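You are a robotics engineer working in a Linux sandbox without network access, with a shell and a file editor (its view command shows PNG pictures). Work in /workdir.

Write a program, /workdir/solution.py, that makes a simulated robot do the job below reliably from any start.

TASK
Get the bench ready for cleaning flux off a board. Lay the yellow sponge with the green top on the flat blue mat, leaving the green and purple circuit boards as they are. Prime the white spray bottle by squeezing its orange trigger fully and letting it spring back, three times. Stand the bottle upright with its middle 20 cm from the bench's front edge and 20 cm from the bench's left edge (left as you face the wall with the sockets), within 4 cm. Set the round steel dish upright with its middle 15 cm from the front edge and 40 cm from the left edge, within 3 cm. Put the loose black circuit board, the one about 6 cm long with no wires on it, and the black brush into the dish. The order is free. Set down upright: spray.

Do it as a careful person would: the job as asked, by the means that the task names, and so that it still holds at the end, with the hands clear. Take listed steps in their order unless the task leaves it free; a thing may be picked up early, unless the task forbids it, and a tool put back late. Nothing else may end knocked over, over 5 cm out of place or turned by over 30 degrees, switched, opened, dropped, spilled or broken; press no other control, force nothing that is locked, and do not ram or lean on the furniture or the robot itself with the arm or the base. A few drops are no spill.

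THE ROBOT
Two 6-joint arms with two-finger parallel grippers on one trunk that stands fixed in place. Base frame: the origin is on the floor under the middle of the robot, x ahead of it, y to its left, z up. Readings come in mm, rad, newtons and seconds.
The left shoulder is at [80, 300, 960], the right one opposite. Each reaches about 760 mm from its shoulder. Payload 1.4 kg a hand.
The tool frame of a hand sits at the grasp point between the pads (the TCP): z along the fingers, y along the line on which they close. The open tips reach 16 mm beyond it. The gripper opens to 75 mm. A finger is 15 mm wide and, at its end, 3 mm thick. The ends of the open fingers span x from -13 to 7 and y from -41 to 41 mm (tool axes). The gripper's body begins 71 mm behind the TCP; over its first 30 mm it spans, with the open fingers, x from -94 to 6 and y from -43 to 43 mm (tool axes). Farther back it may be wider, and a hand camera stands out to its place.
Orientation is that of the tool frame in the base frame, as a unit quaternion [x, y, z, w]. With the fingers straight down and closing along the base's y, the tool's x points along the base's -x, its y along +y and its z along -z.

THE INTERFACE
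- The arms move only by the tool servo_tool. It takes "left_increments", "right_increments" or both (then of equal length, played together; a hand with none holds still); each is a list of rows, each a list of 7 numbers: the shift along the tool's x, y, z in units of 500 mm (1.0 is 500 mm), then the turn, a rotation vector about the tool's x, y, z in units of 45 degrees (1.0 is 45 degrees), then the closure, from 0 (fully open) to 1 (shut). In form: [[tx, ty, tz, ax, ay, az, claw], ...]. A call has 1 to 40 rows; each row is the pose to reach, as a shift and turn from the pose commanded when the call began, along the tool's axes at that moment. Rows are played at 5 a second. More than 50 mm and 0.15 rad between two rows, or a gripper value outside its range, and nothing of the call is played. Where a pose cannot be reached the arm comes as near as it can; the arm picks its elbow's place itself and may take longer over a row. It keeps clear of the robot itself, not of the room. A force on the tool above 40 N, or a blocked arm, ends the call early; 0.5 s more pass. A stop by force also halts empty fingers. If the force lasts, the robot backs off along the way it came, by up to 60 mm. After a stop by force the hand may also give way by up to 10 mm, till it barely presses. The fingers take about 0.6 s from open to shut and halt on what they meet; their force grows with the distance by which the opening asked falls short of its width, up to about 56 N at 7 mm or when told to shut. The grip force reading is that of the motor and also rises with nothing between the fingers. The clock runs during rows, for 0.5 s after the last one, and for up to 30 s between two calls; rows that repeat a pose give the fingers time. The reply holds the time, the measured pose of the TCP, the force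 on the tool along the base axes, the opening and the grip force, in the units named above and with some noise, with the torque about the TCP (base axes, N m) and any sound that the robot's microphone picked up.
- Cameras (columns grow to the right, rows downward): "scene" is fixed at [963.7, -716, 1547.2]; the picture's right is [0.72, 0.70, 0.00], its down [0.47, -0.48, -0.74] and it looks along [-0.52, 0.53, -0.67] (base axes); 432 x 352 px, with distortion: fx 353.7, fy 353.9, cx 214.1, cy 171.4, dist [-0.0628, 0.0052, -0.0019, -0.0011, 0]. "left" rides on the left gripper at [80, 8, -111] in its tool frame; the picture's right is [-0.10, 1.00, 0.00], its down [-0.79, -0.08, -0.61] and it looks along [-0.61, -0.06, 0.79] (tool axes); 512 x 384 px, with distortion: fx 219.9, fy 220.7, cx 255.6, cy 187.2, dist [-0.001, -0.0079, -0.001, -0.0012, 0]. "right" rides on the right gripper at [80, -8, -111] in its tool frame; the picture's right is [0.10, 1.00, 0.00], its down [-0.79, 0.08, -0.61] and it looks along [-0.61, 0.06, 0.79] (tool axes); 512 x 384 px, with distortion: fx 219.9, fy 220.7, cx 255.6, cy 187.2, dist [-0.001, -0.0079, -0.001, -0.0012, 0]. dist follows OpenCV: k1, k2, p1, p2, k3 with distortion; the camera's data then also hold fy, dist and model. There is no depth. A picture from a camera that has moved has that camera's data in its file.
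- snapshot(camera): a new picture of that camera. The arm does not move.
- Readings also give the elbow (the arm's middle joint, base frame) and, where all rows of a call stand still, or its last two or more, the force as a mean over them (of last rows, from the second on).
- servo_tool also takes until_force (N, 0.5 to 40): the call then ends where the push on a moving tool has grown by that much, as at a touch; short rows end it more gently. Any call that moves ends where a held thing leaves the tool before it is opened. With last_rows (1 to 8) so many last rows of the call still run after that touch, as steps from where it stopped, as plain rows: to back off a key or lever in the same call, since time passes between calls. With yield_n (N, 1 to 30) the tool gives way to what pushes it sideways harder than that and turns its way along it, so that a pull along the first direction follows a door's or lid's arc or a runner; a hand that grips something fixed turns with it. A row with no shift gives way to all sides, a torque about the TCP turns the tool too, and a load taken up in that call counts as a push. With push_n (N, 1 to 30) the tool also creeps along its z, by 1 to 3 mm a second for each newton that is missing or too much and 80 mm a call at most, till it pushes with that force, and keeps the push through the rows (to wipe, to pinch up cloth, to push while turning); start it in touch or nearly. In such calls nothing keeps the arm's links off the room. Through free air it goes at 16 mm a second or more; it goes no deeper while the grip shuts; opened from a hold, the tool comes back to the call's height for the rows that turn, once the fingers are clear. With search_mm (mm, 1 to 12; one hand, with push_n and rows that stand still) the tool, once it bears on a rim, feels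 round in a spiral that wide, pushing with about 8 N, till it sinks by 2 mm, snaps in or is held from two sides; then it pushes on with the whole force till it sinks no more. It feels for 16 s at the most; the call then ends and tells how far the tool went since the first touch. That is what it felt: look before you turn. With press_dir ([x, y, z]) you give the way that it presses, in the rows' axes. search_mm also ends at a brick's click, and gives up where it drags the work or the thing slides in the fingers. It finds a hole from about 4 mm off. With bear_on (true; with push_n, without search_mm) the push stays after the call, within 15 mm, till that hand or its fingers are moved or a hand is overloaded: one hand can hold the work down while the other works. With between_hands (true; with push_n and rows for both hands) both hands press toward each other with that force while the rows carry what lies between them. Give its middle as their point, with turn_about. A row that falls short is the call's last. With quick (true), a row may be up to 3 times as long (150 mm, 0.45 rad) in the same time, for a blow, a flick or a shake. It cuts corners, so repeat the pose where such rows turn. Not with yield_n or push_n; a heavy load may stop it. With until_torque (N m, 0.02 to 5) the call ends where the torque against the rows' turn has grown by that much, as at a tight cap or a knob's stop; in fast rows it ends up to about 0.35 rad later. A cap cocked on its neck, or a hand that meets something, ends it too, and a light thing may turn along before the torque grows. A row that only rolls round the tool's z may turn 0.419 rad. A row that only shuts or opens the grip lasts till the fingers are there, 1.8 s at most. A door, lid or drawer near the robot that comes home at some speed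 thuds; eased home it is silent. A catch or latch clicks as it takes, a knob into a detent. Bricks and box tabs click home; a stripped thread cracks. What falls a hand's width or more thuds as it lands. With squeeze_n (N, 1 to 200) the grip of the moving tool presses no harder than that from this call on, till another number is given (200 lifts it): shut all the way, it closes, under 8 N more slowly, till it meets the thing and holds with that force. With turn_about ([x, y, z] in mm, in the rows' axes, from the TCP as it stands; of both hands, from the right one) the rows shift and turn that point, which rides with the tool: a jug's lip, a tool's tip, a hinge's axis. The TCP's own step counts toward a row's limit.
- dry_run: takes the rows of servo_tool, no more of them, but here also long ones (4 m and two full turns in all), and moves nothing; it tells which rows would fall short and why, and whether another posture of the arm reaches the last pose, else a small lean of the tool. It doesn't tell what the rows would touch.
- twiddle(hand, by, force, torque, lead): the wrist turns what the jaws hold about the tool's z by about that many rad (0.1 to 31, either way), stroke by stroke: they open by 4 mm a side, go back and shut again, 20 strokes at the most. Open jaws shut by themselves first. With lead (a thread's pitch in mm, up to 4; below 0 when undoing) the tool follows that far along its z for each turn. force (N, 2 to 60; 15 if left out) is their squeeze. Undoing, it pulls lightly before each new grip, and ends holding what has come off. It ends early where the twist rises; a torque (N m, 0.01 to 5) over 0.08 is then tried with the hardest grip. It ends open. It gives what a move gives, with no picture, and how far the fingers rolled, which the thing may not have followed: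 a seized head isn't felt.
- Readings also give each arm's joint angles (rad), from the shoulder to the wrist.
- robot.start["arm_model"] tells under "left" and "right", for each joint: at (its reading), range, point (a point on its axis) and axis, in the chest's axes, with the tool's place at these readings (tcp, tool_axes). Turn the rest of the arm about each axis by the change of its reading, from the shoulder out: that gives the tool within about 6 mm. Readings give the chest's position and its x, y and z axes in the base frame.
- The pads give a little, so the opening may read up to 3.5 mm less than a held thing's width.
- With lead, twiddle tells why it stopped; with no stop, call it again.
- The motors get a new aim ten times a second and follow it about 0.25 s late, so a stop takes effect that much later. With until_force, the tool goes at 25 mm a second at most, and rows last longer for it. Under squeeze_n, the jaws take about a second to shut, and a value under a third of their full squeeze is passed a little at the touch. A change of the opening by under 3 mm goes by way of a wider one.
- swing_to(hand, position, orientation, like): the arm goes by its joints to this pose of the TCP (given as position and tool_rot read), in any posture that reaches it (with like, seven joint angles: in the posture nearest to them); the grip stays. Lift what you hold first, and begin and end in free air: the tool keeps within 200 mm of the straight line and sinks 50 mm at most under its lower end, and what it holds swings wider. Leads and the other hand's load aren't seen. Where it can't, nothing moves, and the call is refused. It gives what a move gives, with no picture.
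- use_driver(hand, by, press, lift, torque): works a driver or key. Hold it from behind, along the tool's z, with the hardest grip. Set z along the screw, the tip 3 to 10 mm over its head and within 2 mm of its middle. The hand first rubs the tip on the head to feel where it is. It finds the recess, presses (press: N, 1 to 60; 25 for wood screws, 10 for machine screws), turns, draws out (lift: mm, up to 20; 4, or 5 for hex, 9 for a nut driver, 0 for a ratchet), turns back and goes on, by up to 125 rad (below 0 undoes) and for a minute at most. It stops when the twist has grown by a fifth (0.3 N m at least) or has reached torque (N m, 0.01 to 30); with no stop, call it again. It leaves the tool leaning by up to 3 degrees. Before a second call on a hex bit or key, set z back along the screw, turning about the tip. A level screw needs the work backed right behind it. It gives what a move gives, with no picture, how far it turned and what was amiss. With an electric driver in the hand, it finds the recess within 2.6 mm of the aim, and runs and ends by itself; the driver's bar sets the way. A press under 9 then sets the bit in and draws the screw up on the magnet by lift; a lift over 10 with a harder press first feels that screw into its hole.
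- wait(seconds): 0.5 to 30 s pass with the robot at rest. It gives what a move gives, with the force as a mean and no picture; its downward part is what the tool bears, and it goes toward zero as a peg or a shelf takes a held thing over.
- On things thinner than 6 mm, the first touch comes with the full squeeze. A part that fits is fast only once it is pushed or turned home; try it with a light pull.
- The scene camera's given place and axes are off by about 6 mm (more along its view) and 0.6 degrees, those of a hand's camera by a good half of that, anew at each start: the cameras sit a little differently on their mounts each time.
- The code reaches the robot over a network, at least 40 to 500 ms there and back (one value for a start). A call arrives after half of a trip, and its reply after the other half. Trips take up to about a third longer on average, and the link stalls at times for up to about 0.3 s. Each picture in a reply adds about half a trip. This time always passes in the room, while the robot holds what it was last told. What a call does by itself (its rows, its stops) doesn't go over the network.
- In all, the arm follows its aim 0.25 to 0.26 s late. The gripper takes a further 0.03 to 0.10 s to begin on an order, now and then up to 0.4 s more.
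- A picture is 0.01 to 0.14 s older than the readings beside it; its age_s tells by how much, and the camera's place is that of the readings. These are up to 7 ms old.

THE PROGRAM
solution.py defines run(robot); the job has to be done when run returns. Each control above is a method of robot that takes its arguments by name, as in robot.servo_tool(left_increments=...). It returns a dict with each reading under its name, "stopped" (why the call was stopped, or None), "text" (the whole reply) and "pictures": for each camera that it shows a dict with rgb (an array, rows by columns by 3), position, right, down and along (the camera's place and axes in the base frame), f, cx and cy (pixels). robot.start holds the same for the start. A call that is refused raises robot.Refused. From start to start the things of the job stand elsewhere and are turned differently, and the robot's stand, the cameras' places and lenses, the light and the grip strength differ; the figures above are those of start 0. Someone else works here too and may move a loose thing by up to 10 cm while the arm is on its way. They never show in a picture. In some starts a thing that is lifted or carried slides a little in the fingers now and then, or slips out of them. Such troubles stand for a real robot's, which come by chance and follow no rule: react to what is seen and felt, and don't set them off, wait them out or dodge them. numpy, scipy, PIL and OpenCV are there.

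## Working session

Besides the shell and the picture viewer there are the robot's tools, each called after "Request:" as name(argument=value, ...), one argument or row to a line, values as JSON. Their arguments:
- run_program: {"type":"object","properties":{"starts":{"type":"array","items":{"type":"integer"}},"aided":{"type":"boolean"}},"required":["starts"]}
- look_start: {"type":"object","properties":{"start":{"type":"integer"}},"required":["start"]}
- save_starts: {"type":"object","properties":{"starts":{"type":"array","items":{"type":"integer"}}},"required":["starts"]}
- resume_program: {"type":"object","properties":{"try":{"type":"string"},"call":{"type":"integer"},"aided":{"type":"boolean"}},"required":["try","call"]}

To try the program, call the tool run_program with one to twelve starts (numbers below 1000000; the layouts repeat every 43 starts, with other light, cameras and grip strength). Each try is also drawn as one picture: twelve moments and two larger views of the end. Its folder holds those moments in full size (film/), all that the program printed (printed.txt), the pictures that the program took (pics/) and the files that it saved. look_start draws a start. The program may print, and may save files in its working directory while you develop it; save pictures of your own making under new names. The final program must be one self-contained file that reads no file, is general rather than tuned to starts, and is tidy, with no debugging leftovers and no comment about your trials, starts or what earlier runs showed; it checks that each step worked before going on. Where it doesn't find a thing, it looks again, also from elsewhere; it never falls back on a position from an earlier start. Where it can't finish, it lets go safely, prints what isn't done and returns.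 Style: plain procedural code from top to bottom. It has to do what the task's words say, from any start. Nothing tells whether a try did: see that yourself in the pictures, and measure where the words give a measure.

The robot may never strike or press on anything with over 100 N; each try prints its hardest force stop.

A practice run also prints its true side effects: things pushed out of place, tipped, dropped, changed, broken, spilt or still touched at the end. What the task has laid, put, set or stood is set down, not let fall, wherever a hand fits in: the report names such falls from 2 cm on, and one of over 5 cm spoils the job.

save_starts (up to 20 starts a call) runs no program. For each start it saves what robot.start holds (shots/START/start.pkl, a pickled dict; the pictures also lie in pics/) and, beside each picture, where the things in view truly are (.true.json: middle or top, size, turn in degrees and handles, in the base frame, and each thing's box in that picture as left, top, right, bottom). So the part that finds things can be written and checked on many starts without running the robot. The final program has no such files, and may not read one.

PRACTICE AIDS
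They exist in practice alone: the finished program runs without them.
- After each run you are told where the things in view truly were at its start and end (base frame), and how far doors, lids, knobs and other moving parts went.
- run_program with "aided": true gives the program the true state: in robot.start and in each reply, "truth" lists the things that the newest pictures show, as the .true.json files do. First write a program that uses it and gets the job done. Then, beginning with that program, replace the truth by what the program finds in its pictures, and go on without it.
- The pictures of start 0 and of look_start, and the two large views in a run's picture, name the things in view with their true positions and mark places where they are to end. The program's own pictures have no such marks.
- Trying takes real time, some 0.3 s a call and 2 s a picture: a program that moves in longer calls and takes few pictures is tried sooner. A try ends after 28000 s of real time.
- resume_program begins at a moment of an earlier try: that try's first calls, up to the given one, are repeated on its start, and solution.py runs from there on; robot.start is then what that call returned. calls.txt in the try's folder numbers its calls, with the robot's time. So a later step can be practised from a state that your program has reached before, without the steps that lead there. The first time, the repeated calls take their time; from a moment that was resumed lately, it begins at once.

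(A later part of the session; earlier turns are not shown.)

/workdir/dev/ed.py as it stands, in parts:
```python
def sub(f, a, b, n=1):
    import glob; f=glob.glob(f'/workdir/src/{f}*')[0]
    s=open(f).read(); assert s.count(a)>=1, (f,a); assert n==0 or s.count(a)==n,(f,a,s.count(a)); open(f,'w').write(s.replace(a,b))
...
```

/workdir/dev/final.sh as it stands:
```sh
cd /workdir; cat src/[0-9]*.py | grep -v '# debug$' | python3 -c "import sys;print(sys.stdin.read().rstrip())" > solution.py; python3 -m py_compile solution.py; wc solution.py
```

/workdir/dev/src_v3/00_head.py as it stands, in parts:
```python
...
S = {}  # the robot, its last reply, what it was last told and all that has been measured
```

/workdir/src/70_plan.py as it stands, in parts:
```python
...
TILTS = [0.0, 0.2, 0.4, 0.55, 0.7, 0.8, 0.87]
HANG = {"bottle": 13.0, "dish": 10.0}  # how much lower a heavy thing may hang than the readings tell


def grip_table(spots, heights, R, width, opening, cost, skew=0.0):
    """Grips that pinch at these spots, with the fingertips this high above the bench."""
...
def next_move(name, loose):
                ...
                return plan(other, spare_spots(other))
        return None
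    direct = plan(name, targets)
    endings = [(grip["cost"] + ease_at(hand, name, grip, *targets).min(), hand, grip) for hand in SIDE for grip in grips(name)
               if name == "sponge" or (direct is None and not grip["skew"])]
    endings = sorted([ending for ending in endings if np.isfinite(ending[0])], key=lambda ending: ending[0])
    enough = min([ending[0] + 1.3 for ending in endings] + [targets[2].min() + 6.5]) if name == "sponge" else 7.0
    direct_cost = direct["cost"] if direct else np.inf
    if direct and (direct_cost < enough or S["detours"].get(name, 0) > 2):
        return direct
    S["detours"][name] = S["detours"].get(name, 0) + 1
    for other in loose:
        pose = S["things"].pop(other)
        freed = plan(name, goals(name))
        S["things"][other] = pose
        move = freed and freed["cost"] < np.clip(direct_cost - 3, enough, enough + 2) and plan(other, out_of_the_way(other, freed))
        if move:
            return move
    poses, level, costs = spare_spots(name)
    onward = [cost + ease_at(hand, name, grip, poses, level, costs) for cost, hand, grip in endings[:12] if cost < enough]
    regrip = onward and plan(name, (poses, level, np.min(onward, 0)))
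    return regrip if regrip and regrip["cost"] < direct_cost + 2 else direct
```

```bash
cd /workdir/dev; python3 - <<'P'
from ed import *
sub('70','''    return regrip if regrip and regrip["cost"] < direct_cost + 2 else direct
''','''    if not regrip or regrip["cost"] >= direct_cost + 2:
        return direct
    S["detours"][name] = DETOURS
    return regrip
''')
sub('70','S["detours"].get(name, 0) > 2)','S["detours"].get(name, 0) >= DETOURS)')
sub('70','''readings tell

''','''readings tell
DETOURS = 3  # how often a thing may wait for a better way to its goal

''')
P
python3 t2.py 16 26 7 30 22 24; cat ../src/30_pic.py ../src/40_bench.py
```

```text
16 | spo r c7.0 t0.9 w64 h29 cov0.63 | bot l c1.6 t1.0 w22 h33 | P l0.0 | dis r c0.0 t0.3 w3 h30 | boa r c0.6 t0.6 w29 h58 | bru r c1.6 t0.6 w9 h58 
26 | dis* l c4.4 t0.3 w3 h30 | spo* r c7.5 t0.9 w64 h20 | spo l c5.1 t0.7 w64 h29 cov0.77 | bot l c1.5 t1.0 w22 h33 | P l0.0 | dis l c0.0 t0.3 w3 h30 | boa r c1.2 t0.4 w52 h58 | bru r c0.3 t0.2 w9 h58 
 7 | bot* l c5.3 t1.0 w22 h33 | spo l c5.2 t0.7 w64 h29 cov0.77 | bot l c1.1 t1.0 w22 h33 | P l0.0 | dis l c0.0 t0.3 w3 h30 | boa r c0.5 t0.4 w29 h58 | bru r c0.5 t0.4 w9 h58 
30 | spo l c15.0 t0.6 w64 h29 cov0.64 | bot l c1.5 t1.0 w22 h33 | P l0.0 | dis l c0.0 t0.3 w3 h30 | boa r c1.9 t0.7 w52 h58 | bru r c1.9 t0.8 w9 h58 
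22 | spo r c7.4 t0.9 w64 h29 cov0.63 | bot l c5.5 t1.4 w31 h33 | P l0.0 | dis r c0.0 t0.3 w3 h30 | boa r c4.5 t0.9 w52 h58 | bru r c0.5 t0.4 w9 h58 
24 | bot* l c4.1 t1.0 w22 h33 | spo l c5.6 t0.9 w64 h29 cov0.68 | bot l c1.6 t1.0 w22 h33 | P l0.0 | dis r c0.0 t0.3 w3 h30 | boa r c0.6 t0.6 w29 h58 | bru r c0.5 t0.4 w9 h58 
# ---------------------------------------------------------------- pictures


def camera_axes(picture):
    u, _, v = np.linalg.svd(np.array([picture["right"], picture["down"], picture["along"]], float).T)
    return u @ v


def make_view(name, picture):
    """A picture with its lens and its camera's given place; a hand's camera is placed in the tool frame."""
    view = {"name": name, "rgb": picture["rgb"].astype(np.float32), "dist": np.array(picture.get("dist", np.zeros(5)), float),
            "K": np.array([[picture["f"], 0, picture["cx"]], [0, picture.get("fy", picture["f"]), picture["cy"]], [0, 0, 1]])}
    place, axes = np.array(picture["position"], float), camera_axes(picture)
    if name in SIDE:
        if name not in S["mount"]:
            p, R, _ = chain(name, joints(name))
            S["mount"][name] = R.T @ (place - p), R.T @ axes
        R = axes @ S["mount"][name][1].T
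        view["q"] = angles(name, place - R @ S["mount"][name][0], R)[0]
        place, axes = S["mount"][name]
    view["given"] = place, axes
    view["place"], view["axes"] = camera_pose(view)
    view["covered"] = robot_in(view)
    return view


def robot_in(view):
    """Which pixels show the robot's own arms and hands."""
    covered = np.zeros(view["rgb"].shape[:2], np.uint8)
    for hand in SIDE:
        p, R, arm = true_chain(hand, view["q"] if hand == view["name"] else joints(hand))
        balls = hand_balls(S["reply"][hand + "_grip_width"])
        points, radii = np.vstack([p + balls[:, :3] @ R.T, arm]), np.r_[balls[:, 3] + 4, np.full(len(arm), 40)]
        if hand == view["name"]:
            inward = np.array([0, (OPEN - S["reply"][hand + "_grip_width"]) / 2, 0])
            for outline, offset in zip(HAND_OUTLINE, (inward, -inward, 0)):
                cv2.fillPoly(covered, [np.round(project(view, p + (outline + offset) @ R.T)).astype(np.int32)], 1)
            covered = grown(covered, 13).astype(np.uint8)
            continue
        depths = (points - view["place"]) @ view["axes"][:, 2]
        for pixel, radius, depth in zip(np.round(project(view, points)).astype(int), radii, depths):
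            if depth > radius:
                cv2.circle(covered, tuple(pixel.tolist()), int(view["K"][0, 0] * radius / depth) + 1, 1, -1)
    return covered > 0


def look(name):
    return make_view(name, S["robot"].snapshot(camera=name)["pictures"][name])


def camera_pose(view, error=None):
    place, axes = view["given"]
    if view["name"] == "scene":
        error = S["scene"] if error is None else error
        return place + axes @ error[3:], axes @ spin(error[:3])
    error = S["arm"][view["name"]] if error is None else error
    p, R, _ = true_chain(view["name"], view["q"], error)
    return p + R @ (place + error[15:18]), R @ axes @ spin(error[12:15])


def project(view, points):
    """Pixels of points in space; what lies behind the camera comes out far outside the picture."""
    X = (np.asarray(points, float) - view["place"]) @ view["axes"]
    depth = np.maximum(X[..., 2], 1e-3)
    x, y = X[..., 0] / depth, X[..., 1] / depth
    k1, k2, p1, p2, k3 = view["dist"]
    r2 = np.minimum(x * x + y * y, 2.5)
    gain = 1 + k1 * r2 + k2 * r2 ** 2 + k3 * r2 ** 3
    tame = x * x + y * y < 2.5
    u = x * gain + tame * (2 * p1 * x * y + p2 * (r2 + 2 * x * x))
    v = y * gain + tame * (p1 * (r2 + 2 * y * y) + 2 * p2 * x * y)
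    K = view["K"]
    return np.clip(np.stack([K[0, 0] * u + K[0, 2], K[1, 1] * v + K[1, 2]], -1), -9999, 9999)


def rays(view, pixels):
    """Lines of sight of pixels, in the camera's axes, with depth 1."""
    flat = cv2.undistortPoints(np.asarray(pixels, float).reshape(-1, 1, 2), view["K"], view["dist"]).reshape(-1, 2)
    return np.c_[flat, np.ones(len(flat))]


def on_level(view, pixels, z):
    d = rays(view, pixels) @ view["axes"].T
    return view["place"] + d * ((z - view["place"][2]) / np.minimum(d[:, 2], -1e-3))[:, None]


def sample(image, pixels):
    at = [pixels[..., 1], pixels[..., 0]]
    if image.ndim == 2:
        return map_coordinates(image, at, order=1, mode="nearest")
    return np.stack([map_coordinates(image[..., k], at, order=1, mode="nearest") for k in range(3)], -1)


def in_sight(view, pixels):
    """Which pixels lie in the picture and are not covered."""
    rows, columns = view["rgb"].shape[:2]
    u, v = np.round(pixels[..., 0]).astype(int), np.round(pixels[..., 1]).astype(int)
    inside = (u >= 1) & (u < columns - 1) & (v >= 1) & (v < rows - 1)
    return inside & ~view["covered"][np.clip(v, 0, rows - 1), np.clip(u, 0, columns - 1)]


def top_view(view, z, low, high, step):
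    """The picture laid on a level plane: colours, which of them are seen, and each one's place. Rows run along x."""
    x, y = np.meshgrid(np.arange(low[0], high[0], step), np.arange(low[1], high[1], step), indexing="ij")
    places = np.stack([x, y, np.full(x.shape, z)], -1)
    pixels = project(view, places)
    return sample(view["rgb"], pixels), in_sight(view, pixels), places


def blobs(mask, least):
    """The connected parts of a mask, the largest first."""
    _, labels, stats, _ = cv2.connectedComponentsWithStats(mask.astype(np.uint8))
    order = 1 + np.argsort(-stats[1:, 4])
    return [labels == k for k in order if stats[k, 4] >= least]


def opened(mask, size):
    return cv2.morphologyEx(mask.astype(np.uint8), cv2.MORPH_OPEN, np.ones((size, size), np.uint8)) > 0


def grown(mask, size):
    return cv2.dilate(mask.astype(np.uint8), np.ones((size, size), np.uint8)) > 0


def box_of(points):
    """Middle and direction (x, y, yaw) of the smallest rectangle round points, and its length and width."""
    (x, y), (a, b), angle = cv2.minAreaRect(np.ascontiguousarray(points[:, :2], np.float32))
    yaw = np.radians(angle) + (np.pi / 2 if b > a else 0)
    return np.array([x, y, wrap(yaw, np.pi)]), max(a, b), min(a, b)


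def corners(pose, size, z):
    signs = np.array([[1, 1], [-1, 1], [-1, -1], [1, -1]])
    return np.c_[pose[:2] + (signs * size / 2) @ turn(2, pose[2])[:2, :2].T, np.full(4, z)]


def edge_points(view, image, a, b, inner, reach, count=12):
    """Pixels near the line from a to b where the image brightens most sharply on the way out from the inner point."""
    line = np.linspace(a, b, count + 2)[1:-1]
    along = (b - a) / np.linalg.norm(b - a)
    outward = np.cross(along, UP) * np.sign(np.cross(along, UP) @ (a - inner))
    middle = project(view, line)
    tangent = project(view, line + along) - middle
    normal = tangent[:, ::-1] * [1, -1] / (np.linalg.norm(tangent, axis=1)[:, None] + 1e-9)
    normal *= np.sign((normal * (project(view, line + outward) - middle)).sum(1))[:, None]
    steps = np.arange(-reach - 1.5, reach + 1.6, 0.25)
    across = middle[:, None] + steps[:, None] * normal[:, None]
    slope = 4 * np.gradient(sample(image, across), axis=1)
    found = []
    for k in np.flatnonzero(in_sight(view, across).all(1)):
        j = slope[k].argmax()
        if 6 <= j < len(steps) - 6 and slope[k, j] > 6:
            weight = np.maximum(slope[k, j - 5:j + 6] - 0.4 * slope[k, j], 0)
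            found.append(weight @ across[k, j - 5:j + 6] / weight.sum())
    return np.reshape(found, (-1, 2))


def hue_of(rgb):
    """Hue (degrees), saturation and brightness."""
    hsv = cv2.cvtColor(np.ascontiguousarray(rgb, np.float32), cv2.COLOR_RGB2HSV)
    return hsv[..., 0], hsv[..., 1], hsv[..., 2]


def mat_blue(rgb):
    hue, saturation, value = hue_of(rgb)
    return (hue > 180) & (hue < 228) & (saturation > 0.16) & (value > 45)


# ---------------------------------------------------------------- the bench, the mat and the arms' errors


def find_mat(view):
    """The mat's middle and direction, or None."""
    rgb, seen, places = top_view(view, MAT_TOP, (250, -600), (1000, 600), 2.0)
    for blob in blobs(opened(mat_blue(rgb) & seen, 5), 3000):
        pose, length, width = box_of(places[blob])
        if abs(length - MAT_SIZE[0]) < 25 and abs(width - MAT_SIZE[1]) < 25:
            return pose
    return None


def rim_strength(view, places, outward):
    """How much places look like the bench's dark rim, and which of them are seen."""
    gray = np.log(view["rgb"].mean(2) + 10)
    inside, on, beyond = [sample(gray, project(view, places + k * outward)) for k in (-7, 0, 7)]
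    sharp = np.abs(inside + beyond - 2 * on) + 0.5 * np.abs(inside - beyond)
    seen = in_sight(view, project(view, places))
    return np.minimum(sharp * (inside > on), 0.35) * seen, seen


def find_front(view, mat):
    """A point on the bench's front edge, just left of the mat, and the direction toward the bench's back; or None."""
    best, found = 0.1, None
    for yaw in np.radians(np.arange(-12, 12.1, 0.5)):
        back, left = heading(yaw), heading(yaw + np.pi / 2)
        starts = np.r_[mat[:2], BENCH] + 150 * left - np.arange(100, mat[0] - 200, 2.0)[:, None] * back
        strength, seen = rim_strength(view, starts[:, None] - np.linspace(0, 750, 90)[:, None] * left, -back)
        score = strength.sum(1) / np.maximum(seen.sum(1), 45)
        if score.max() > best:
            best, found = score.max(), np.r_[starts[score.argmax(), :2], yaw]
    return found


def find_corner(views):
    """Where the front edge ends and a second edge runs back from it, in all views together; or None."""
    back, left = heading(S["bench"][2]), heading(S["bench"][2] + np.pi / 2)
    starts = on_bench(0, 100) + np.arange(0, 700, 2.0)[:, None] * left
    front = np.sum([rim_strength(view, starts, -back) for view in views], 0)
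    front = front[0] / np.maximum(front[1], 1)
    side = np.sum([rim_strength(view, starts[:, None] + np.linspace(5, 400, 60)[:, None] * back, left) for view in views], (0, 3))
    side = side[0] / np.maximum(side[1], 60)
    score = [side[k] * (front[k - 30:k].mean() - front[k:k + 30].mean()) for k in range(30, len(starts) - 30)]
    return np.r_[starts[30 + np.argmax(score), :2], S["bench"][2]] if max(score) > 0.005 else None


def on_bench(from_front, from_left, bench=None):
    bench = S["bench"] if bench is None else bench
    return np.r_[bench[:2], BENCH] + from_front * heading(bench[2]) + from_left * heading(bench[2] - np.pi / 2)


def guide_lines(mat, bench, eye):
    """The mat's four edges as they stand out against the bench from the eye, and the bench's front and left edge."""
    a = corners(mat, MAT_SIZE, MAT_TOP)
    lines = np.stack([a, np.roll(a, -1, 0)], 1)
    middles = lines.mean(1)
    lines[((middles - a.mean(0)) * (eye - middles))[:, :2].sum(1) > 0, :, 2] = BENCH + 1
    ends = [on_bench(0, 1000, bench), on_bench(0, 0, bench), on_bench(450, 0, bench)]
    return np.concatenate([lines, [ends[:2], ends[1:]]])


def trace_guides(view, reach):
    """For each guide line, the lines of sight to points on it."""
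    smooth = cv2.GaussianBlur(view["rgb"], (0, 0), 0.6)
    lines = guide_lines(S["mat"], S["bench"], view["place"])
    inner = np.r_[S["mat"][:2], BENCH]
    found = [edge_points(view, smooth[..., 0], a, b, inner, reach) for a, b in lines[:4]]
    found += [edge_points(view, -smooth.mean(2), a, b, inner, reach, 24) for a, b in lines[4:]]
    return [rays(view, pixels) if len(pixels) >= 3 else np.zeros((0, 3)) for pixels in found]


def find_fingertips(views):
    """Lines of sight to the two open fingertips, which stay dark in all pictures of a hand's camera."""
    bright = np.sort([view["rgb"].mean(2) for view in views], 0)[-2:].mean(0)
    rows, columns = bright.shape
    band = bright[int(0.36 * rows):int(0.55 * rows), int(0.3 * columns):int(0.7 * columns)]
    level = 0.55 * np.percentile(band, 8) + 0.45 * np.percentile(band, 60)
    place, axes = views[0]["given"]
    own = dict(views[0], place=place, axes=axes)
    tips = []
    for u, v in np.round(project(own, FINGERTIPS)).astype(int):
        patch = cv2.resize(bright[v - 12:v + 12, u - 12:u + 12], None, fx=4, fy=4, interpolation=cv2.INTER_LINEAR)
        dark = blobs(patch < level, 100)
        if not dark:
            tips.append([u, v])
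            continue
        row, column = np.nonzero(dark[0])
        tips.append([u - 12.375 + column[row < row.min() + 8].mean() / 4, v - 12.5 + row.min() / 4])
    return rays(own, tips)


def adjust(views, tips, misfit):
    """Finds the errors of arms and cameras and the places of mat and bench that fit all views best."""
    start = np.concatenate([S["arm"]["left"], S["arm"]["right"], S["scene"], S["mat"], S["bench"]])
    mean = np.concatenate([ARM_MEAN, ARM_MEAN, np.zeros(6), S["mat"], S["bench"]])
    spread = np.concatenate([ARM_SPREAD, ARM_SPREAD, [0.007] * 3 + [3, 3, 6], [30, 30, 0.1] * 2])
    part = {"left": slice(0, 18), "right": slice(18, 36), "scene": slice(36, 42)}
    known = {}

    def residuals(scaled):
        x = mean + scaled * spread
        out = []
        for k, view in enumerate(views):
            error = x[part[view["name"]]]
            key = (k, error.tobytes(), x[42:].tobytes())
            if key not in known:
                off = misfit(view, *camera_pose(view, error), x[42:45], x[45:48])
                known[key] = off / (1 + off ** 2) ** 0.3
            out.append(known[key])
        for hand, sight in tips.items():
            error, (place, axes) = x[part[hand]], S["mount"][hand]
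            X = (FINGERTIPS - place - error[15:18]) @ axes @ spin(error[12:15])
            out.append(500 * (X / X[:, 2:] - sight)[:, :2].ravel())
        return np.concatenate(out + [scaled])

    x = mean + spread * least_squares(residuals, (start - mean) / spread, ftol=1e-4, max_nfev=20).x
    S["arm"], S["scene"], S["mat"], S["bench"] = {"left": x[:18], "right": x[18:36]}, x[36:42], x[42:45], x[45:48]
    for view in views:
        view["place"], view["axes"] = camera_pose(view)


def guide_misfit(view, place, axes, mat, bench):
    """How far (pixels) the traced points lie from their guide lines."""
    lines = guide_lines(mat, bench, view["place"])
    normals = np.cross(lines[:, 0] - place, lines[:, 1] - place) @ axes
    normals *= view["K"][0, 0] / np.hypot(normals[:, 0], normals[:, 1])[:, None]
    return np.concatenate([sights @ normal for sights, normal in zip(view["guides"], normals)])


def patch_misfit(view, place, axes, mat, bench):
    """How far (in steps of 4 pixels) the outline of the blue patch lies from that of the mat."""
    X = (corners(mat, MAT_SIZE, MAT_TOP) - place) @ axes
    ways = turn(2, np.arange(4) * np.pi / 4)[:, :2, 0].T
    wanted, found = X[:, :2] / X[:, 2:] @ ways, view["patch"][:, :2] @ ways
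    return np.r_[wanted.max(0) - found.max(0), wanted.min(0) - found.min(0)] * view["K"][0, 0] / 4


def calibrate(scene, views):
    """Fits the errors of arms and cameras to views of the mat and the bench's edges. Tells whether that worked."""
    tips = {hand: find_fingertips([view for view in views if view["name"] == hand]) for hand in SIDE}
    mat, whole = corners(S["mat"], MAT_SIZE, MAT_TOP), [scene]
    scene["patch"] = rays(scene, project(scene, mat))  # the mat's place is so far the one that this camera gave
    for view in views:
        view["place"], view["axes"] = camera_pose(view)
        outline = project(view, mat)
        near = cv2.fillPoly(np.zeros(view["rgb"].shape[:2], np.uint8), [np.round(outline).astype(np.int32)], 1) > 0
        parts = [blob for blob in blobs(opened(mat_blue(view["rgb"]), 3), near.sum() / 3) if (blob & near).any()]
        if parts and in_sight(view, outline).all():
            view["patch"] = rays(view, np.argwhere(parts[0])[:, ::-1])
            whole.append(view)
    views = [scene] + views
    adjust(whole, tips, patch_misfit)
    for reach, edges in ((8, 5), (4, 5), (3, 6)):
        if edges == 6:
            corner = find_corner(views)
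            if corner is None:
                return False
            S["bench"] = corner
        for view in views:
            view["place"], view["axes"] = camera_pose(view)
            view["guides"] = trace_guides(view, min(reach, 4) if view is scene else reach)[:edges]
        adjust(views, tips, guide_misfit)
    for hand in SIDE:
        off = np.concatenate([guide_misfit(v, v["place"], v["axes"], S["mat"], S["bench"]) for v in views if v["name"] == hand])
        report("calibration", hand, len(off), np.median(np.abs(off)).round(2), np.percentile(np.abs(off), 90).round(2))  # debug
        if len(off) < 120 or np.median(np.abs(off)) > 0.8:
            return False
    return True


def survey_poses(hand, blank, seed):
    """Joint angles, far apart from each other, from which the hand's camera sees the whole mat or the bench's front."""
    rng = np.random.default_rng(seed)
    mat = corners(S["mat"], MAT_SIZE + 10, MAT_TOP)
    front = np.array([on_bench(0, k) for k in ((-230, -100, 30) if hand == "left" else (400, 550, 700))])
    pools = [[], []]
    for _ in range(6000):
        p = rng.uniform([230, foot(hand)[1] - 330, 870], [680, foot(hand)[1] + 200 + 130 * (hand == "right"), 1050])
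        R = aim(rng.uniform(-1.2, 1.2), rng.uniform(-0.1, 1.1), rng.uniform(-1.3, 1.3))
        q, room = solve(hand, p, R)
        if room < 10 or R[2, 2] > -0.4 or cramped(q):
            continue
        view = dict(blank, q=q)
        view["place"], view["axes"] = camera_pose(view)
        for pool, marks in zip(pools, (mat, front)):
            X = (marks - view["place"]) @ view["axes"]
            u, v = X[:, 0] / np.maximum(X[:, 2], 1), X[:, 1] / np.maximum(X[:, 2], 1)
            framed = (X[:, 2] > 50) & (X[:, 2] < 600) & (np.abs(u) < 1.0) & (v > -0.72) & (v < -0.2 + 0.7 * np.maximum(np.abs(u) - 0.3, 0))
            if framed.all() and len(pool) < 60 and clearance(hand, q) > 45 and not hidden(view["place"], marks):
                pool.append(q)
    chosen = []
    for pool, count in zip(pools, (5, 3)):
        for _ in range(min(count, len(pool))):
            chosen.append(max(pool, key=lambda q: min([np.abs(q - other).sum() for other in chosen], default=q[1])))
    return sorted(chosen, key=lambda q: q[5])


def hidden(eye, marks):
    """Whether the bottle stands between the eye and any of the marks."""
    if "bottle" not in S["things"]:
        return False
    way = np.linspace(eye, np.vstack([marks, marks.mean(0)]), 40).reshape(-1, 3)
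    return ((np.linalg.norm(way[:, :2] - S["things"]["bottle"][:2], axis=1) < 60) & (way[:, 2] < BENCH + 235)).any()


def survey(seed):
    """Both hands look at the mat and the bench's edges, and the errors of arms and cameras are fitted to that."""
    views = []
    for hand in SIDE:
        own = [look(hand)]
        for q in survey_poses(hand, own[0], seed):
            if travel(hand, q):
                own.append(look(hand))
        park(hand)
        views += own
    return calibrate(look("scene"), views)
```

```bash
cd /workdir; cat src/50_things.py src/60_view.py
```

```text
# ---------------------------------------------------------------- finding things


def prism(outline, width):
    """A convex part from its side outline (along, height) and its width."""
    return np.array([(x, side * width / 2, BENCH + z) for x, z in outline for side in (-1, 1)], float)


def block(x0, x1, width, z0, z1):
    return prism([(x0, z0), (x1, z0), (x1, z1), (x0, z1)], width)


def drum(radius, z0, z1):
    return np.vstack([radius * heading(np.arange(12) * np.pi / 6) + (BENCH + z) * UP for z in (z0, z1)])


# Each thing as convex parts, with whether each shows the thing's colour (0.5: it may); then its length, width and height from above.
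MODELS = {
    "bottle": ([(drum(16, 163, 183), 1), (drum(10.5, 183, 196), 1), (block(45, 58, 16, 209, 225), 1),
                (prism([(33, 202), (40, 203), (47, 178), (40, 177)], 13), 1), (prism([(40, 177), (47, 178), (45, 157), (39, 157)], 13), 1),
                (prism([(-33, 212), (-26, 222), (5, 224), (5, 196), (-18, 194)], 22), 0),
                (prism([(5, 224), (44, 226), (44, 208), (5, 196)], 22), 0),
                (prism([(-38, 184), (-33, 212), (-18, 194)], 20), 0), (drum(13, 138, 163), 0)], 36, 36, 173),
    "sponge": ([(block(-47, 47, 54, 25, 32), 1), (block(-42, 42, 64, 25, 32), 1)], 94, 64, 30),
    "board": ([(block(-26, 26, 28, 8.5, 11), 1), (block(-26, 26, 28, -4, 8), 0.5)], 52, 29, 9),
    "brush": ([(prism([(-68, 0), (-68, 5), (66, 21), (67, 16)], 10), 1), (prism([(37, 0), (68, 2), (66, 21), (35, 17)], 11), 1)], 136, 14, 10),
    "green": ([(block(-35, 35, 46, 4, 7), 1)], 70, 46, 6),
    "purple": ([(block(-22, 22, 32, 4, 6), 1)], 44, 32, 6)}
SURE = {"bottle": 0.62, "sponge": 0.8, "board": 0.6, "brush": 0.62, "green": 0.7, "purple": 0.6, "dish": 0.4}
RIM, RIM_TOP, FLOOR, FLOOR_TOP = 74.3, BENCH + 42, 65.5, BENCH + 10
HULLS = {"bottle": [drum(42, 0, 95), np.vstack([drum(42, 80, 95), drum(17, 140, 195)]), block(-40, 60, 24, 182, 226)], "dish": [drum(77, 0, 43)],
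         "sponge": [block(-48, 48, 66, 0, 34)], "brush": [block(-70, 70, 14, 0, 20)], "board": [block(-27, 27, 30, 0, 13)],
         "green": [block(-37, 37, 50, 4, 8)], "purple": [block(-24, 24, 36, 4, 7)]}
# What may hide a thing, or be taken for it.
HIDDEN_BY = {"bottle": [], "purple": ["bottle"], "green": ["bottle"], "sponge": ["bottle", "green"], "dish": ["bottle"],
             "brush": ["bottle", "sponge", "dish"], "board": ["bottle", "green", "purple", "sponge", "dish", "brush"]}


def ramp(values, low, high):
    return np.clip((values - low) / (high - low), 0, 1)


def colours_of(name, view):
    """How much each pixel shows the colour of a thing, from 0 to 1; for a hand's camera, as it may look in various lights."""
    rgb, close = view["rgb"], view["name"] != "scene"
    hue, saturation, value = hue_of(rgb)
    pale = rgb[(saturation < 0.35) & (value > 60) & (value < 240)]
    balanced = rgb * (pale.mean() / pale.mean(0)) if len(pale) > 500 else rgb
    hue, saturation, value = hue_of(balanced)
    if name in IN_DISH:
        size = 2 * int(view["K"][0, 0] * (35 / 160 if close else 35 / 800)) + 1
        around = cv2.morphologyEx(cv2.blur(value, (3, 3)), cv2.MORPH_CLOSE, np.ones((size, size), np.uint8))
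        levels = [(0.25, 0.18), (0.35, 0.26), (0.5, 0.38), (0.66, 0.52)] if close else [(0.55, 0.33)]
        return [ramp(value / (around + 1), *level) * ramp(saturation * value, 45, 25) for level in levels]
    middle, spread, least = {"bottle": (31, 13, 0.4), "sponge": (130, 35, 0.15), "green": (135, 35, 0.15), "purple": (270, 35, 0.15)}[name]

    def tinted(hue, saturation):
        return ramp(np.abs(hue - middle), spread + 6, spread) * ramp(saturation, least, 1.7 * least)

    plain = tinted(hue, saturation) * ramp(value, 10, 22)
    if name == "bottle" and close:
        glaring = ramp(rgb[..., 0], 235, 248) * ramp(np.abs(hue - 42), 28, 22) * ramp(saturation, 0.15, 0.3)
        return [plain, np.maximum(plain, glaring)]
    if name == "sponge" and close:
        hue, saturation, value = hue_of(cv2.GaussianBlur(balanced, (0, 0), 1.5))
        shaded = tinted(hue, saturation) * ramp(saturation * value, 1.5, 3.5) * ramp(value, 30, 22)
        return [plain, np.maximum(plain, shaded)]
    return [plain]


def filled(image, size):
    """The image with its gaps up to this size closed."""
    padded = np.pad(image.astype(np.float32), size)
    return cv2.morphologyEx(padded, cv2.MORPH_CLOSE, cv2.getStructuringElement(cv2.MORPH_ELLIPSE, (size, size)))[size:-size, size:-size]


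def speckled(view, pose):
    """How much a board's top shows bright parts among dark ones, from 0 to 1."""
    x, y = grid(np.linspace(-21, 21, 29), np.linspace(-9, 9, 13))
    gray = np.log(sample(view["rgb"], project(view, placed(np.c_[x, y, 0 * x + BENCH + 11], pose))).mean(-1) + 10)
    return ramp(np.percentile(gray, 90) - np.percentile(gray, 15), 0.2, 0.7)


def stands_out(view, pose):
    """How much a brush's handle is darker than what lies on both sides of it, from 0 to 1."""
    along = np.linspace(-60, 30, 19)
    line = placed(np.c_[along, 0 * along, BENCH + 10.5 + 0.12 * along], pose)
    middle = project(view, line)
    normal = (middle[-1] - middle[0])[::-1] * [1, -1] / (np.linalg.norm(middle[-1] - middle[0]) + 1e-9)
    reach = 11 * view["K"][0, 0] / np.maximum((line - view["place"]) @ view["axes"][:, 2], 20) + 1
    pixels = middle + np.multiply.outer([-1, 0, 1], np.outer(reach, normal))
    one, bar, other = sample(np.log(view["rgb"].mean(2) + 10), pixels)
    seen = in_sight(view, pixels).all(0)
    return ramp((ramp(np.minimum(one, other) - bar, 0.1, 0.4) * seen).sum() / max(seen.sum(), 12), 0.15, 0.55)


def placed(points, pose, lift=0.0):
    return points @ turn(2, pose[2]).T + [pose[0], pose[1], lift]


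def without(view, names):
    """The view with these things marked as hiding what lies behind them."""
    covered = view["covered"].astype(np.uint8)
    for name in names:
        for hull in HULLS[name] if name in S["things"] else []:
            pixels = project(view, placed(hull, S["things"][name], IN_DISH[name] if in_dish(name) else 0.0))
            if np.abs(pixels).max() < 3000:
                cv2.fillConvexPoly(covered, cv2.convexHull(np.round(pixels).astype(np.int32)), 1)
    return dict(view, covered=covered > 0)


def matcher(name, view, colour, near):
    """A function that tells how well the thing covers its colour in the picture (0 to 1), at a pose close to this one.

    A fourth number in the pose lifts the thing.
    """
    parts = MODELS[name][0]
    lift = MAT_TOP - BENCH if name in ("sponge", "board", "brush") and on_mat(near) else 0.0
    around = placed(np.vstack([part for part, _ in parts]), near, lift)
    around = project(view, np.vstack([around + 16 * way for way in heading(np.arange(8) * np.pi / 4)]
                                     + [placed(drum(60, 157, 225), near)] * (name == "bottle")))
    corner, step = around.min(0), np.sqrt(np.prod(np.ptp(around, axis=0))) / 130 + 1e-3
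    columns, rows = np.clip(np.ptp(around, axis=0) / step, 8, 500).astype(int)
    pixels = corner + step * np.stack(np.meshgrid(np.arange(columns), np.arange(rows)), -1)
    window = cv2.fillConvexPoly(np.zeros((rows, columns), np.uint8), cv2.convexHull(((around - corner) / step).astype(np.int32)), 1)
    seen = window * in_sight(view, pixels)
    shown = sample(colour, pixels) * seen
    if name == "board":
        shown = filled(shown, 31) * seen
    blur = max(0.7 / step, 1.0)

    def match(pose):
        canvas = np.zeros((rows, columns), np.uint8)
        solids = [(placed(part, pose, lift + pose[3:].sum()), shade) for part, shade in parts]
        for points, shade in sorted(solids, key=lambda solid: -np.linalg.norm(solid[0].mean(0) - view["place"])):
            hull = cv2.convexHull(np.round(16 * (project(view, points) - corner) / step).clip(-30000, 30000).astype(np.int32))
            cv2.fillConvexPoly(canvas, hull, int(2 * shade), cv2.LINE_8, 4)
        drawn = cv2.GaussianBlur((canvas == 2).astype(np.float32), (0, 0), blur)
        whole, drawn, counted = (drawn ** 2).sum(), drawn * seen * (canvas != 1), shown * (canvas != 1)
        return 2 * (drawn * counted).sum() / (max((drawn ** 2).sum(), 0.7 * whole) + (counted ** 2).sum() + 1)

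    return match


def rim_matcher(view):
    """As matcher, for the dish: how sharply its rim and the edge of its floor stand out."""
    gray = cv2.GaussianBlur(np.log(view["rgb"].mean(2) + 15), (0, 0), 0.7)
    slope = np.stack([cv2.Sobel(gray, cv2.CV_32F, 1, 0) / 8, cv2.Sobel(gray, cv2.CV_32F, 0, 1) / 8])
    slope /= np.hypot(*slope) + 0.04
    turned = [cv2.GaussianBlur(image, (0, 0), 0.7) for image in (slope[0] ** 2 - slope[1] ** 2, 2 * slope[0] * slope[1])]
    ring = heading(np.arange(60) * np.pi / 30)

    def match(pose):
        total = 0.0
        for radius, z, weight in ((RIM, RIM_TOP, 0.65), (FLOOR, FLOOR_TOP, 0.35)):
            pixels = project(view, pose[..., None, :] * [1, 1, 0] + radius * ring + z * UP)
            tangent = np.roll(pixels, 1, -2) - np.roll(pixels, -1, -2)
            angle = 2 * np.arctan2(tangent[..., 1], tangent[..., 0])
            seen = in_sight(view, pixels)
            across = -np.cos(angle) * sample(turned[0], pixels) - np.sin(angle) * sample(turned[1], pixels)
            total += weight * (np.sign(across) * np.sqrt(np.abs(across)) * seen).sum(-1) / np.maximum(seen.sum(-1), 40)
        return total

    return match


def polish(match, pose, reach):
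    """The pose near this one that matches best, and its match."""
    simplex = np.vstack([pose, pose + reach * np.diag([1, 1, 0.03, 1][:len(pose)])])
    options = {"initial_simplex": simplex, "xatol": 0.1, "fatol": 1e-3, "maxfev": 40 * len(pose)}
    best = minimize(lambda x: -match(x), pose, method="Nelder-Mead", options=options)
    return best.x, -best.fun


def on_mat(pose, margin=0.0):
    return "mat" in S and (np.abs((pose[:2] - S["mat"][:2]) @ turn(2, S["mat"][2])[:2, :2]) < MAT_SIZE / 2 - margin).all()


def work_area(places):
    """Which places lie on the free part of the bench."""
    if "bench" not in S:
        return np.ones(places.shape[:-1], bool)
    back, left = np.moveaxis((places[..., :2] - S["bench"][:2]) @ turn(2, S["bench"][2])[:2, :2], -1, 0)
    return (back > 10) & (back < 430) & ((left < -12) | (not S["calibrated"]))


def peaks(score, count, spacing):
    found = []
    for _ in range(count):
        row, column = np.unravel_index(score.argmax(), score.shape)
        found.append((row, column))
        score = score.copy()
        score[max(row - spacing, 0):row + spacing, max(column - spacing, 0):column + spacing] = -1
    return found


def guesses(name, view, colour, low, high):
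    """Rough poses at which a patch of the thing's colour and size lies."""
    _, length, width, height = MODELS[name]
    flat, seen, places = top_view(dict(view, rgb=colour), BENCH + height, np.subtract(low, 90), np.add(high, 90), 3.0)
    flat = filled(flat * seen, 9 if name == "board" else 1)
    offsets = np.stack(np.meshgrid(*[np.arange(-81, 82, 3.0)] * 2, indexing="ij"), -1)
    yaws = np.arange(1 if name == "bottle" else 18) * np.pi / 18
    scores = []
    for yaw in yaws:
        out = (np.abs(offsets @ turn(2, yaw)[:2, :2]) - [length / 2, width / 2]).max(-1)
        inner, outer = (out < 0).astype(np.float32), (out < 12).astype(np.float32)
        scores.append(2 * cv2.filter2D(flat, -1, inner) / (inner.sum() + cv2.filter2D(flat, -1, outer)))
    best = np.max(scores, 0) * work_area(places) * ((places[..., :2] >= low) & (places[..., :2] <= high)).all(-1)
    return [np.r_[places[at][:2], yaws[np.argmax(scores, 0)[at]]] for at in peaks(best, 6, 10) if best[at] > max(0.25, 0.7 * best.max())]


def prepared(name, view):
    """Pairs of the view without what hides the thing or looks like it, and the thing's colour in it."""
    covered = view["covered"]
    if name in IN_DISH and view["name"] != "scene":  # the bench's rim is as dark as they are
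        pixels = np.stack(np.meshgrid(*[np.arange(size) for size in covered.shape[::-1]]), -1)
        covered = covered | ((on_level(view, pixels, BENCH)[:, :2] - S["bench"][:2]) @ heading(S["bench"][2])[:2] < 5).reshape(covered.shape)
    return [(without(dict(view, covered=covered & (colour < 0.5 if name == "bottle" else True)), HIDDEN_BY[name]), colour)
            for colour in colours_of(name, view)]


def locate(name, view, near=None, within=130.0):
    """The poses (x, y, yaw) at which one picture shows a thing, each with how well it matches, the best first."""
    low, high = ((250, -750), (850, 600)) if near is None else (near[:2] - within, near[:2] + within)
    found = []
    if name == "dish":
        match = rim_matcher(without(view, HIDDEN_BY[name]))
        poses = np.stack(np.meshgrid(np.arange(low[0], high[0], 3.0), np.arange(low[1], high[1], 3.0), [0.0], indexing="ij"), -1)[:, :, 0]
        score = np.array([match(row) for row in poses]) * work_area(poses)
        found = [polish(match, poses[at], 2.0) for at in peaks(score, 4, 3)]
    for view, colour in prepared(name, view) if name != "dish" else []:
        for guess in guesses(name, view, colour, low, high) + [near] * (near is not None and name in MOVABLE):
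            match = matcher(name, view, colour, guess)
            turns = {"bottle": np.arange(8) * np.pi / 4, "brush": [0, np.pi]}.get(name, [0])
            tries = sorted([guess + [0, 0, angle] for angle in turns], key=match)[-3:]
            pose = max([polish(match, pose, 6.0) for pose in tries], key=lambda entry: entry[1])[0]
            pose, score = polish(matcher(name, view, colour, pose), pose, 2.0)
            found.append((pose, score * (speckled(view, pose) if name == "board" else stands_out(view, pose) if name == "brush" else 1)))
    return sorted([(pose, score) for pose, score in found if score > SURE[name] and work_area(pose)], key=lambda entry: -entry[1])


def fit_bottle(views, pose, across):
    """The bottle's pose from several views at once, and its match in the last, which alone sets its place across the hand."""
    start = np.r_[pose, 0]
    matches = [max([matcher("bottle", *pair, pose) for pair in prepared("bottle", view)], key=lambda match: polish(match, start, 6.0)[1])
               for view in views]

    def together(x):
        return np.mean([match(x) for match in matches]) - np.sum(((x - start) / [70, 70, 3, 50]) ** 2)

    fitted = polish(together, polish(together, start, 6.0)[0], 3.0)[0]
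    best = max([fitted + step * np.r_[across, 0] for step in np.arange(-12, 12.1, 0.5)], key=matches[-1])
    return best[:3], matches[-1](best)


def refit_bottle(view, pose):
    """The bottle's pose from one view between the fingers, and its match."""
    start, fits = np.r_[pose, 0], []
    for pair in prepared("bottle", view):
        match = matcher("bottle", *pair, pose)
        fits.append(polish(lambda x: match(x) - np.sum(((x - start) / [70, 70, 3, 15]) ** 2), start, 5.0))
    fitted, score = max(fits, key=lambda fit: fit[1])
    return fitted[:3], score


def locate_in_dish(name, view):
    """The pose at which the board (a patch of fine detail) or the brush (an evenly dark bar) shows in the dish; or None."""
    middle = S["things"]["dish"][:2]
    rgb, seen, _ = top_view(view, BENCH + IN_DISH[name] + 9, middle - 90, middle + 90, 1.0)
    gray = np.log(rgb.mean(2) + 10).astype(np.float32)

    def under(image, along, across):
        points = np.c_[along, across] @ np.swapaxes(turn(2, poses[:, 2])[:, :2, :2], 1, 2) + poses[:, None, :2] + 90
        return sample(image * seen, points[..., ::-1])

    if name == "board":
        x, y, yaw = grid(np.arange(-48, 49, 3.0), np.arange(-48, 49, 3.0), np.arange(36) * np.pi / 36)
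        poses = np.c_[x, y, yaw][np.hypot(x, y) < 48]
        detail = ramp(np.sqrt(np.abs(cv2.cornerMinEigenVal(gray, 5))), 0.015, 0.05)
        score, enough = under(detail, *grid(np.linspace(-24, 24, 9), np.linspace(-13, 13, 6))).mean(1), 0.65
    else:
        aside, yaw = grid(np.arange(-26.0, 27), np.arange(60) * np.pi / 60)
        poses, along = aside[:, None] * heading(yaw + np.pi / 2) + np.outer(yaw, UP), np.arange(-66.0, 67)
        one, bar, other = [under(cv2.GaussianBlur(gray, (0, 0), 0.6), along, 0 * along + across) for across in (-9, 0, 9)]
        darker = np.minimum(cv2.blur(one, (15, 1)), cv2.blur(other, (15, 1))) - cv2.dilate(bar, np.ones((1, 15)))
        score, enough = (ramp(darker, 0.04, 0.15) * (bar > 0)).mean(1), 0.5
    report("in dish", name, score.max())  # debug
    return poses[score.argmax()] + np.r_[middle, 0] if score.max() > enough else None


# ---------------------------------------------------------------- looking from close by


def viewpoints(name, spot, rather):
    """Hands, joint angles and camera places from which a thing at this spot is seen well, the best first."""
    found = []
    for hand in SIDE:
        place, axes = S["mount"][hand]
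        sight = axes @ [0, -0.42, 1] / np.hypot(0.42, 1)
        distances = [270, 310] if name in ("dish", "brush") else [200, 230, 270, 320]
        aside, tilt, distance = grid(np.arange(-1.2, 1.3, 0.2), np.arange(-0.2, 1.2, 0.1), distances)
        azimuth = np.arctan2(*(spot - foot(hand))[1::-1]) + aside
        R = aim(azimuth, tilt)
        eye = spot - distance[:, None] * (R @ sight)
        q, room = solve(hand, eye - R @ place, R)
        cost = 0.3 * np.abs(aside) + distance / 200 + np.abs(tilt - (0.8 if name == "bottle" else 0.0)) - (hand == rather)
        if name == "bottle" and name in S["things"]:
            cost += 0.7 * np.abs(np.cos(azimuth - S["things"][name][2]))
        usable = (room > 10) & ~cramped(q) & (clearance(hand, q) > (60 if name == "bottle" else 35))
        found += [(cost[k], hand, q[k], eye[k]) for k in np.flatnonzero(usable) if name == "bottle" or not hidden(eye[k], spot[None])]
    return [entry[1:] for entry in sorted(found, key=lambda entry: entry[0])]


def close_views(name, spot, count, rather=None):
    """Pictures of a spot, taken one after the other from places well apart."""
    choices = viewpoints(name, np.r_[spot[:2], BENCH + (185 if name == "bottle" else 15)], rather)
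    for _ in range(count):
        if not choices:
            break
        hand, q, eye = choices[0]
        choices = [choice for choice in choices if np.linalg.norm(choice[2] - eye) > 90]
        if park(other_hand(hand)) and travel(hand, q):
            yield look(hand)


def other_hand(hand):
    return "left" if hand == "right" else "right"


def apart(a, b, period=2 * np.pi):
    """How far two poses are from each other; a turn counts by how far it moves a point 40 mm from the middle."""
    return np.hypot(np.linalg.norm((a - b)[:2]), 40 * wrap(a[2] - b[2], period))


def note(name, pose):
    """Notes where a thing is now. What lies in the dish goes with it."""
    for other in contents() if name == "dish" else []:
        S["things"][other] = S["things"][other] + (pose - S["things"][name]) * [1, 1, 0]
    S["things"][name] = pose
    S["seen close"].discard(name)


def keep(name, pose, view):
    """Notes a sighting. One from afar does not replace one from close by that it bears out."""
    S["seen"].add(name)
    before = S["things"].get(name)
    if view["name"] == "scene" and name in S["seen close"] and np.linalg.norm((pose - before)[:2]) < 12:
        return
    if before is not None and name != "bottle":  # the others are handled the same both ways round
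        pose = np.r_[pose[:2], before[2] + (name != "dish") * wrap(pose[2] - before[2], np.pi)]
    note(name, pose)
    if view["name"] != "scene":
        S["seen close"].add(name)


def spot_in(name, view, anywhere=False, within=130.0):
    """Looks for a thing in a picture, first where it was last seen. Tells whether it is there."""
    if name in MOVABLE:
        areas = [(S["things"][name], within)] if name in S["things"] else []
        areas += [(None, 0)] * anywhere
    else:
        areas = [(S["mat"], 110)]
    empty = [pose for other, pose in S["empty"] if other == name and view["name"] == "scene"]
    for near, reach in areas:
        found = locate(name, view, near, reach)
        if near is None and name in IN_DISH:  # here and there, shadows and clutter look much like them
            least, farthest = (0.78, np.inf) if view["name"] == "scene" else (0.88, 330)
            found = [(pose, score) for pose, score in found if score > least and np.linalg.norm((pose - view["place"])[:2]) < farthest]
        if name in S["seen close"] and name in MOVABLE and name != "bottle":  # a shadow may match as well as the thing itself
            found.sort(key=lambda entry: 0.012 * min(apart(entry[0], S["things"][name], np.pi), 15) - entry[1])
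        for pose, _ in found:
            if all(np.linalg.norm((pose - other)[:2]) > 15 for other in empty):
                keep(name, pose, view)
                return True
    return False


def confirm(name):
    """Looks with the hands' cameras where a thing was last seen. If it is not there, the scene camera is not believed there again."""
    pose = S["things"][name]
    if any(spot_in(name, view) for view in close_views(name, pose, 3)):
        return True
    S["empty"].append((name, pose))
    S["seen"].discard(name)
    return False


def search(name):
    """Looks for a thing with the hands' cameras: where it was last seen, then all along the bench. Tells whether it is found."""
    spots = [(S["things"][name], 2)] if name in S["things"] else []
    if name in MOVABLE:
        spots += [(on_bench(back, right), 1) for back in (130, 300) for right in range(100, 1000, 200)]
    else:
        spots += [(S["mat"], 2)]
    return any(spot_in(name, view, True) for spot, count in spots for view in close_views(name, spot, count))


def look_into_dish():
    """Looks in the dish for the brush and the board, unless they have been seen elsewhere."""
    for view in close_views("dish", S["things"]["dish"], 4):
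        spot_in("dish", view, within=36)
        for name in [name for name in ("brush", "board") if name not in S["seen"]]:
            pose = locate_in_dish(name, view)
            if pose is not None:
                keep(name, pose, view)
        if S["seen"] >= set(IN_DISH):
            break
```

```bash
cd /workdir; sh dev/final.sh; grep -nE 'report|debug|tag"|truth|open\(|pickle|check\(\)|carried\(\)|final\(\)' solution.py; python3 -m pyflakes solution.py 2>&1 | head; awk 'length>150' solution.py | wc -l; tail -22 solution.py; cp solution.py dev/solution_v2.py
```

```text
 1818 12385 89673 solution.py
python3.13: No module named pyflakes
0
        S["mat"], S["bench"] = mat, front
        glance()
        if survey(seed):
            S["seen close"], S["calibrated"] = set(), True
            return True
    return False


def run(robot):
    begin(robot)
    if not get_bearings():
        print("Nothing is done: the mat and the bench's edges could not be made out.")
        return
    for tries_left in range(ROUNDS, -1, -1):
        review()
        jobs = sorted([job for job in JOBS if not finished(job)], key=lambda job: job != S["urgent"])
        unfinished = [name for name in MOVABLE if name in jobs]
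        if not (tries_left and (any(attempt(job, unfinished, False) for job in jobs) or any(attempt(job, MOVABLE, True) for job in jobs))):
            break
    for hand in SIDE:
        park(hand)
    print("Not done: " + "; ".join(JOBS[job] for job in jobs) + "." if jobs else "All done.")
```

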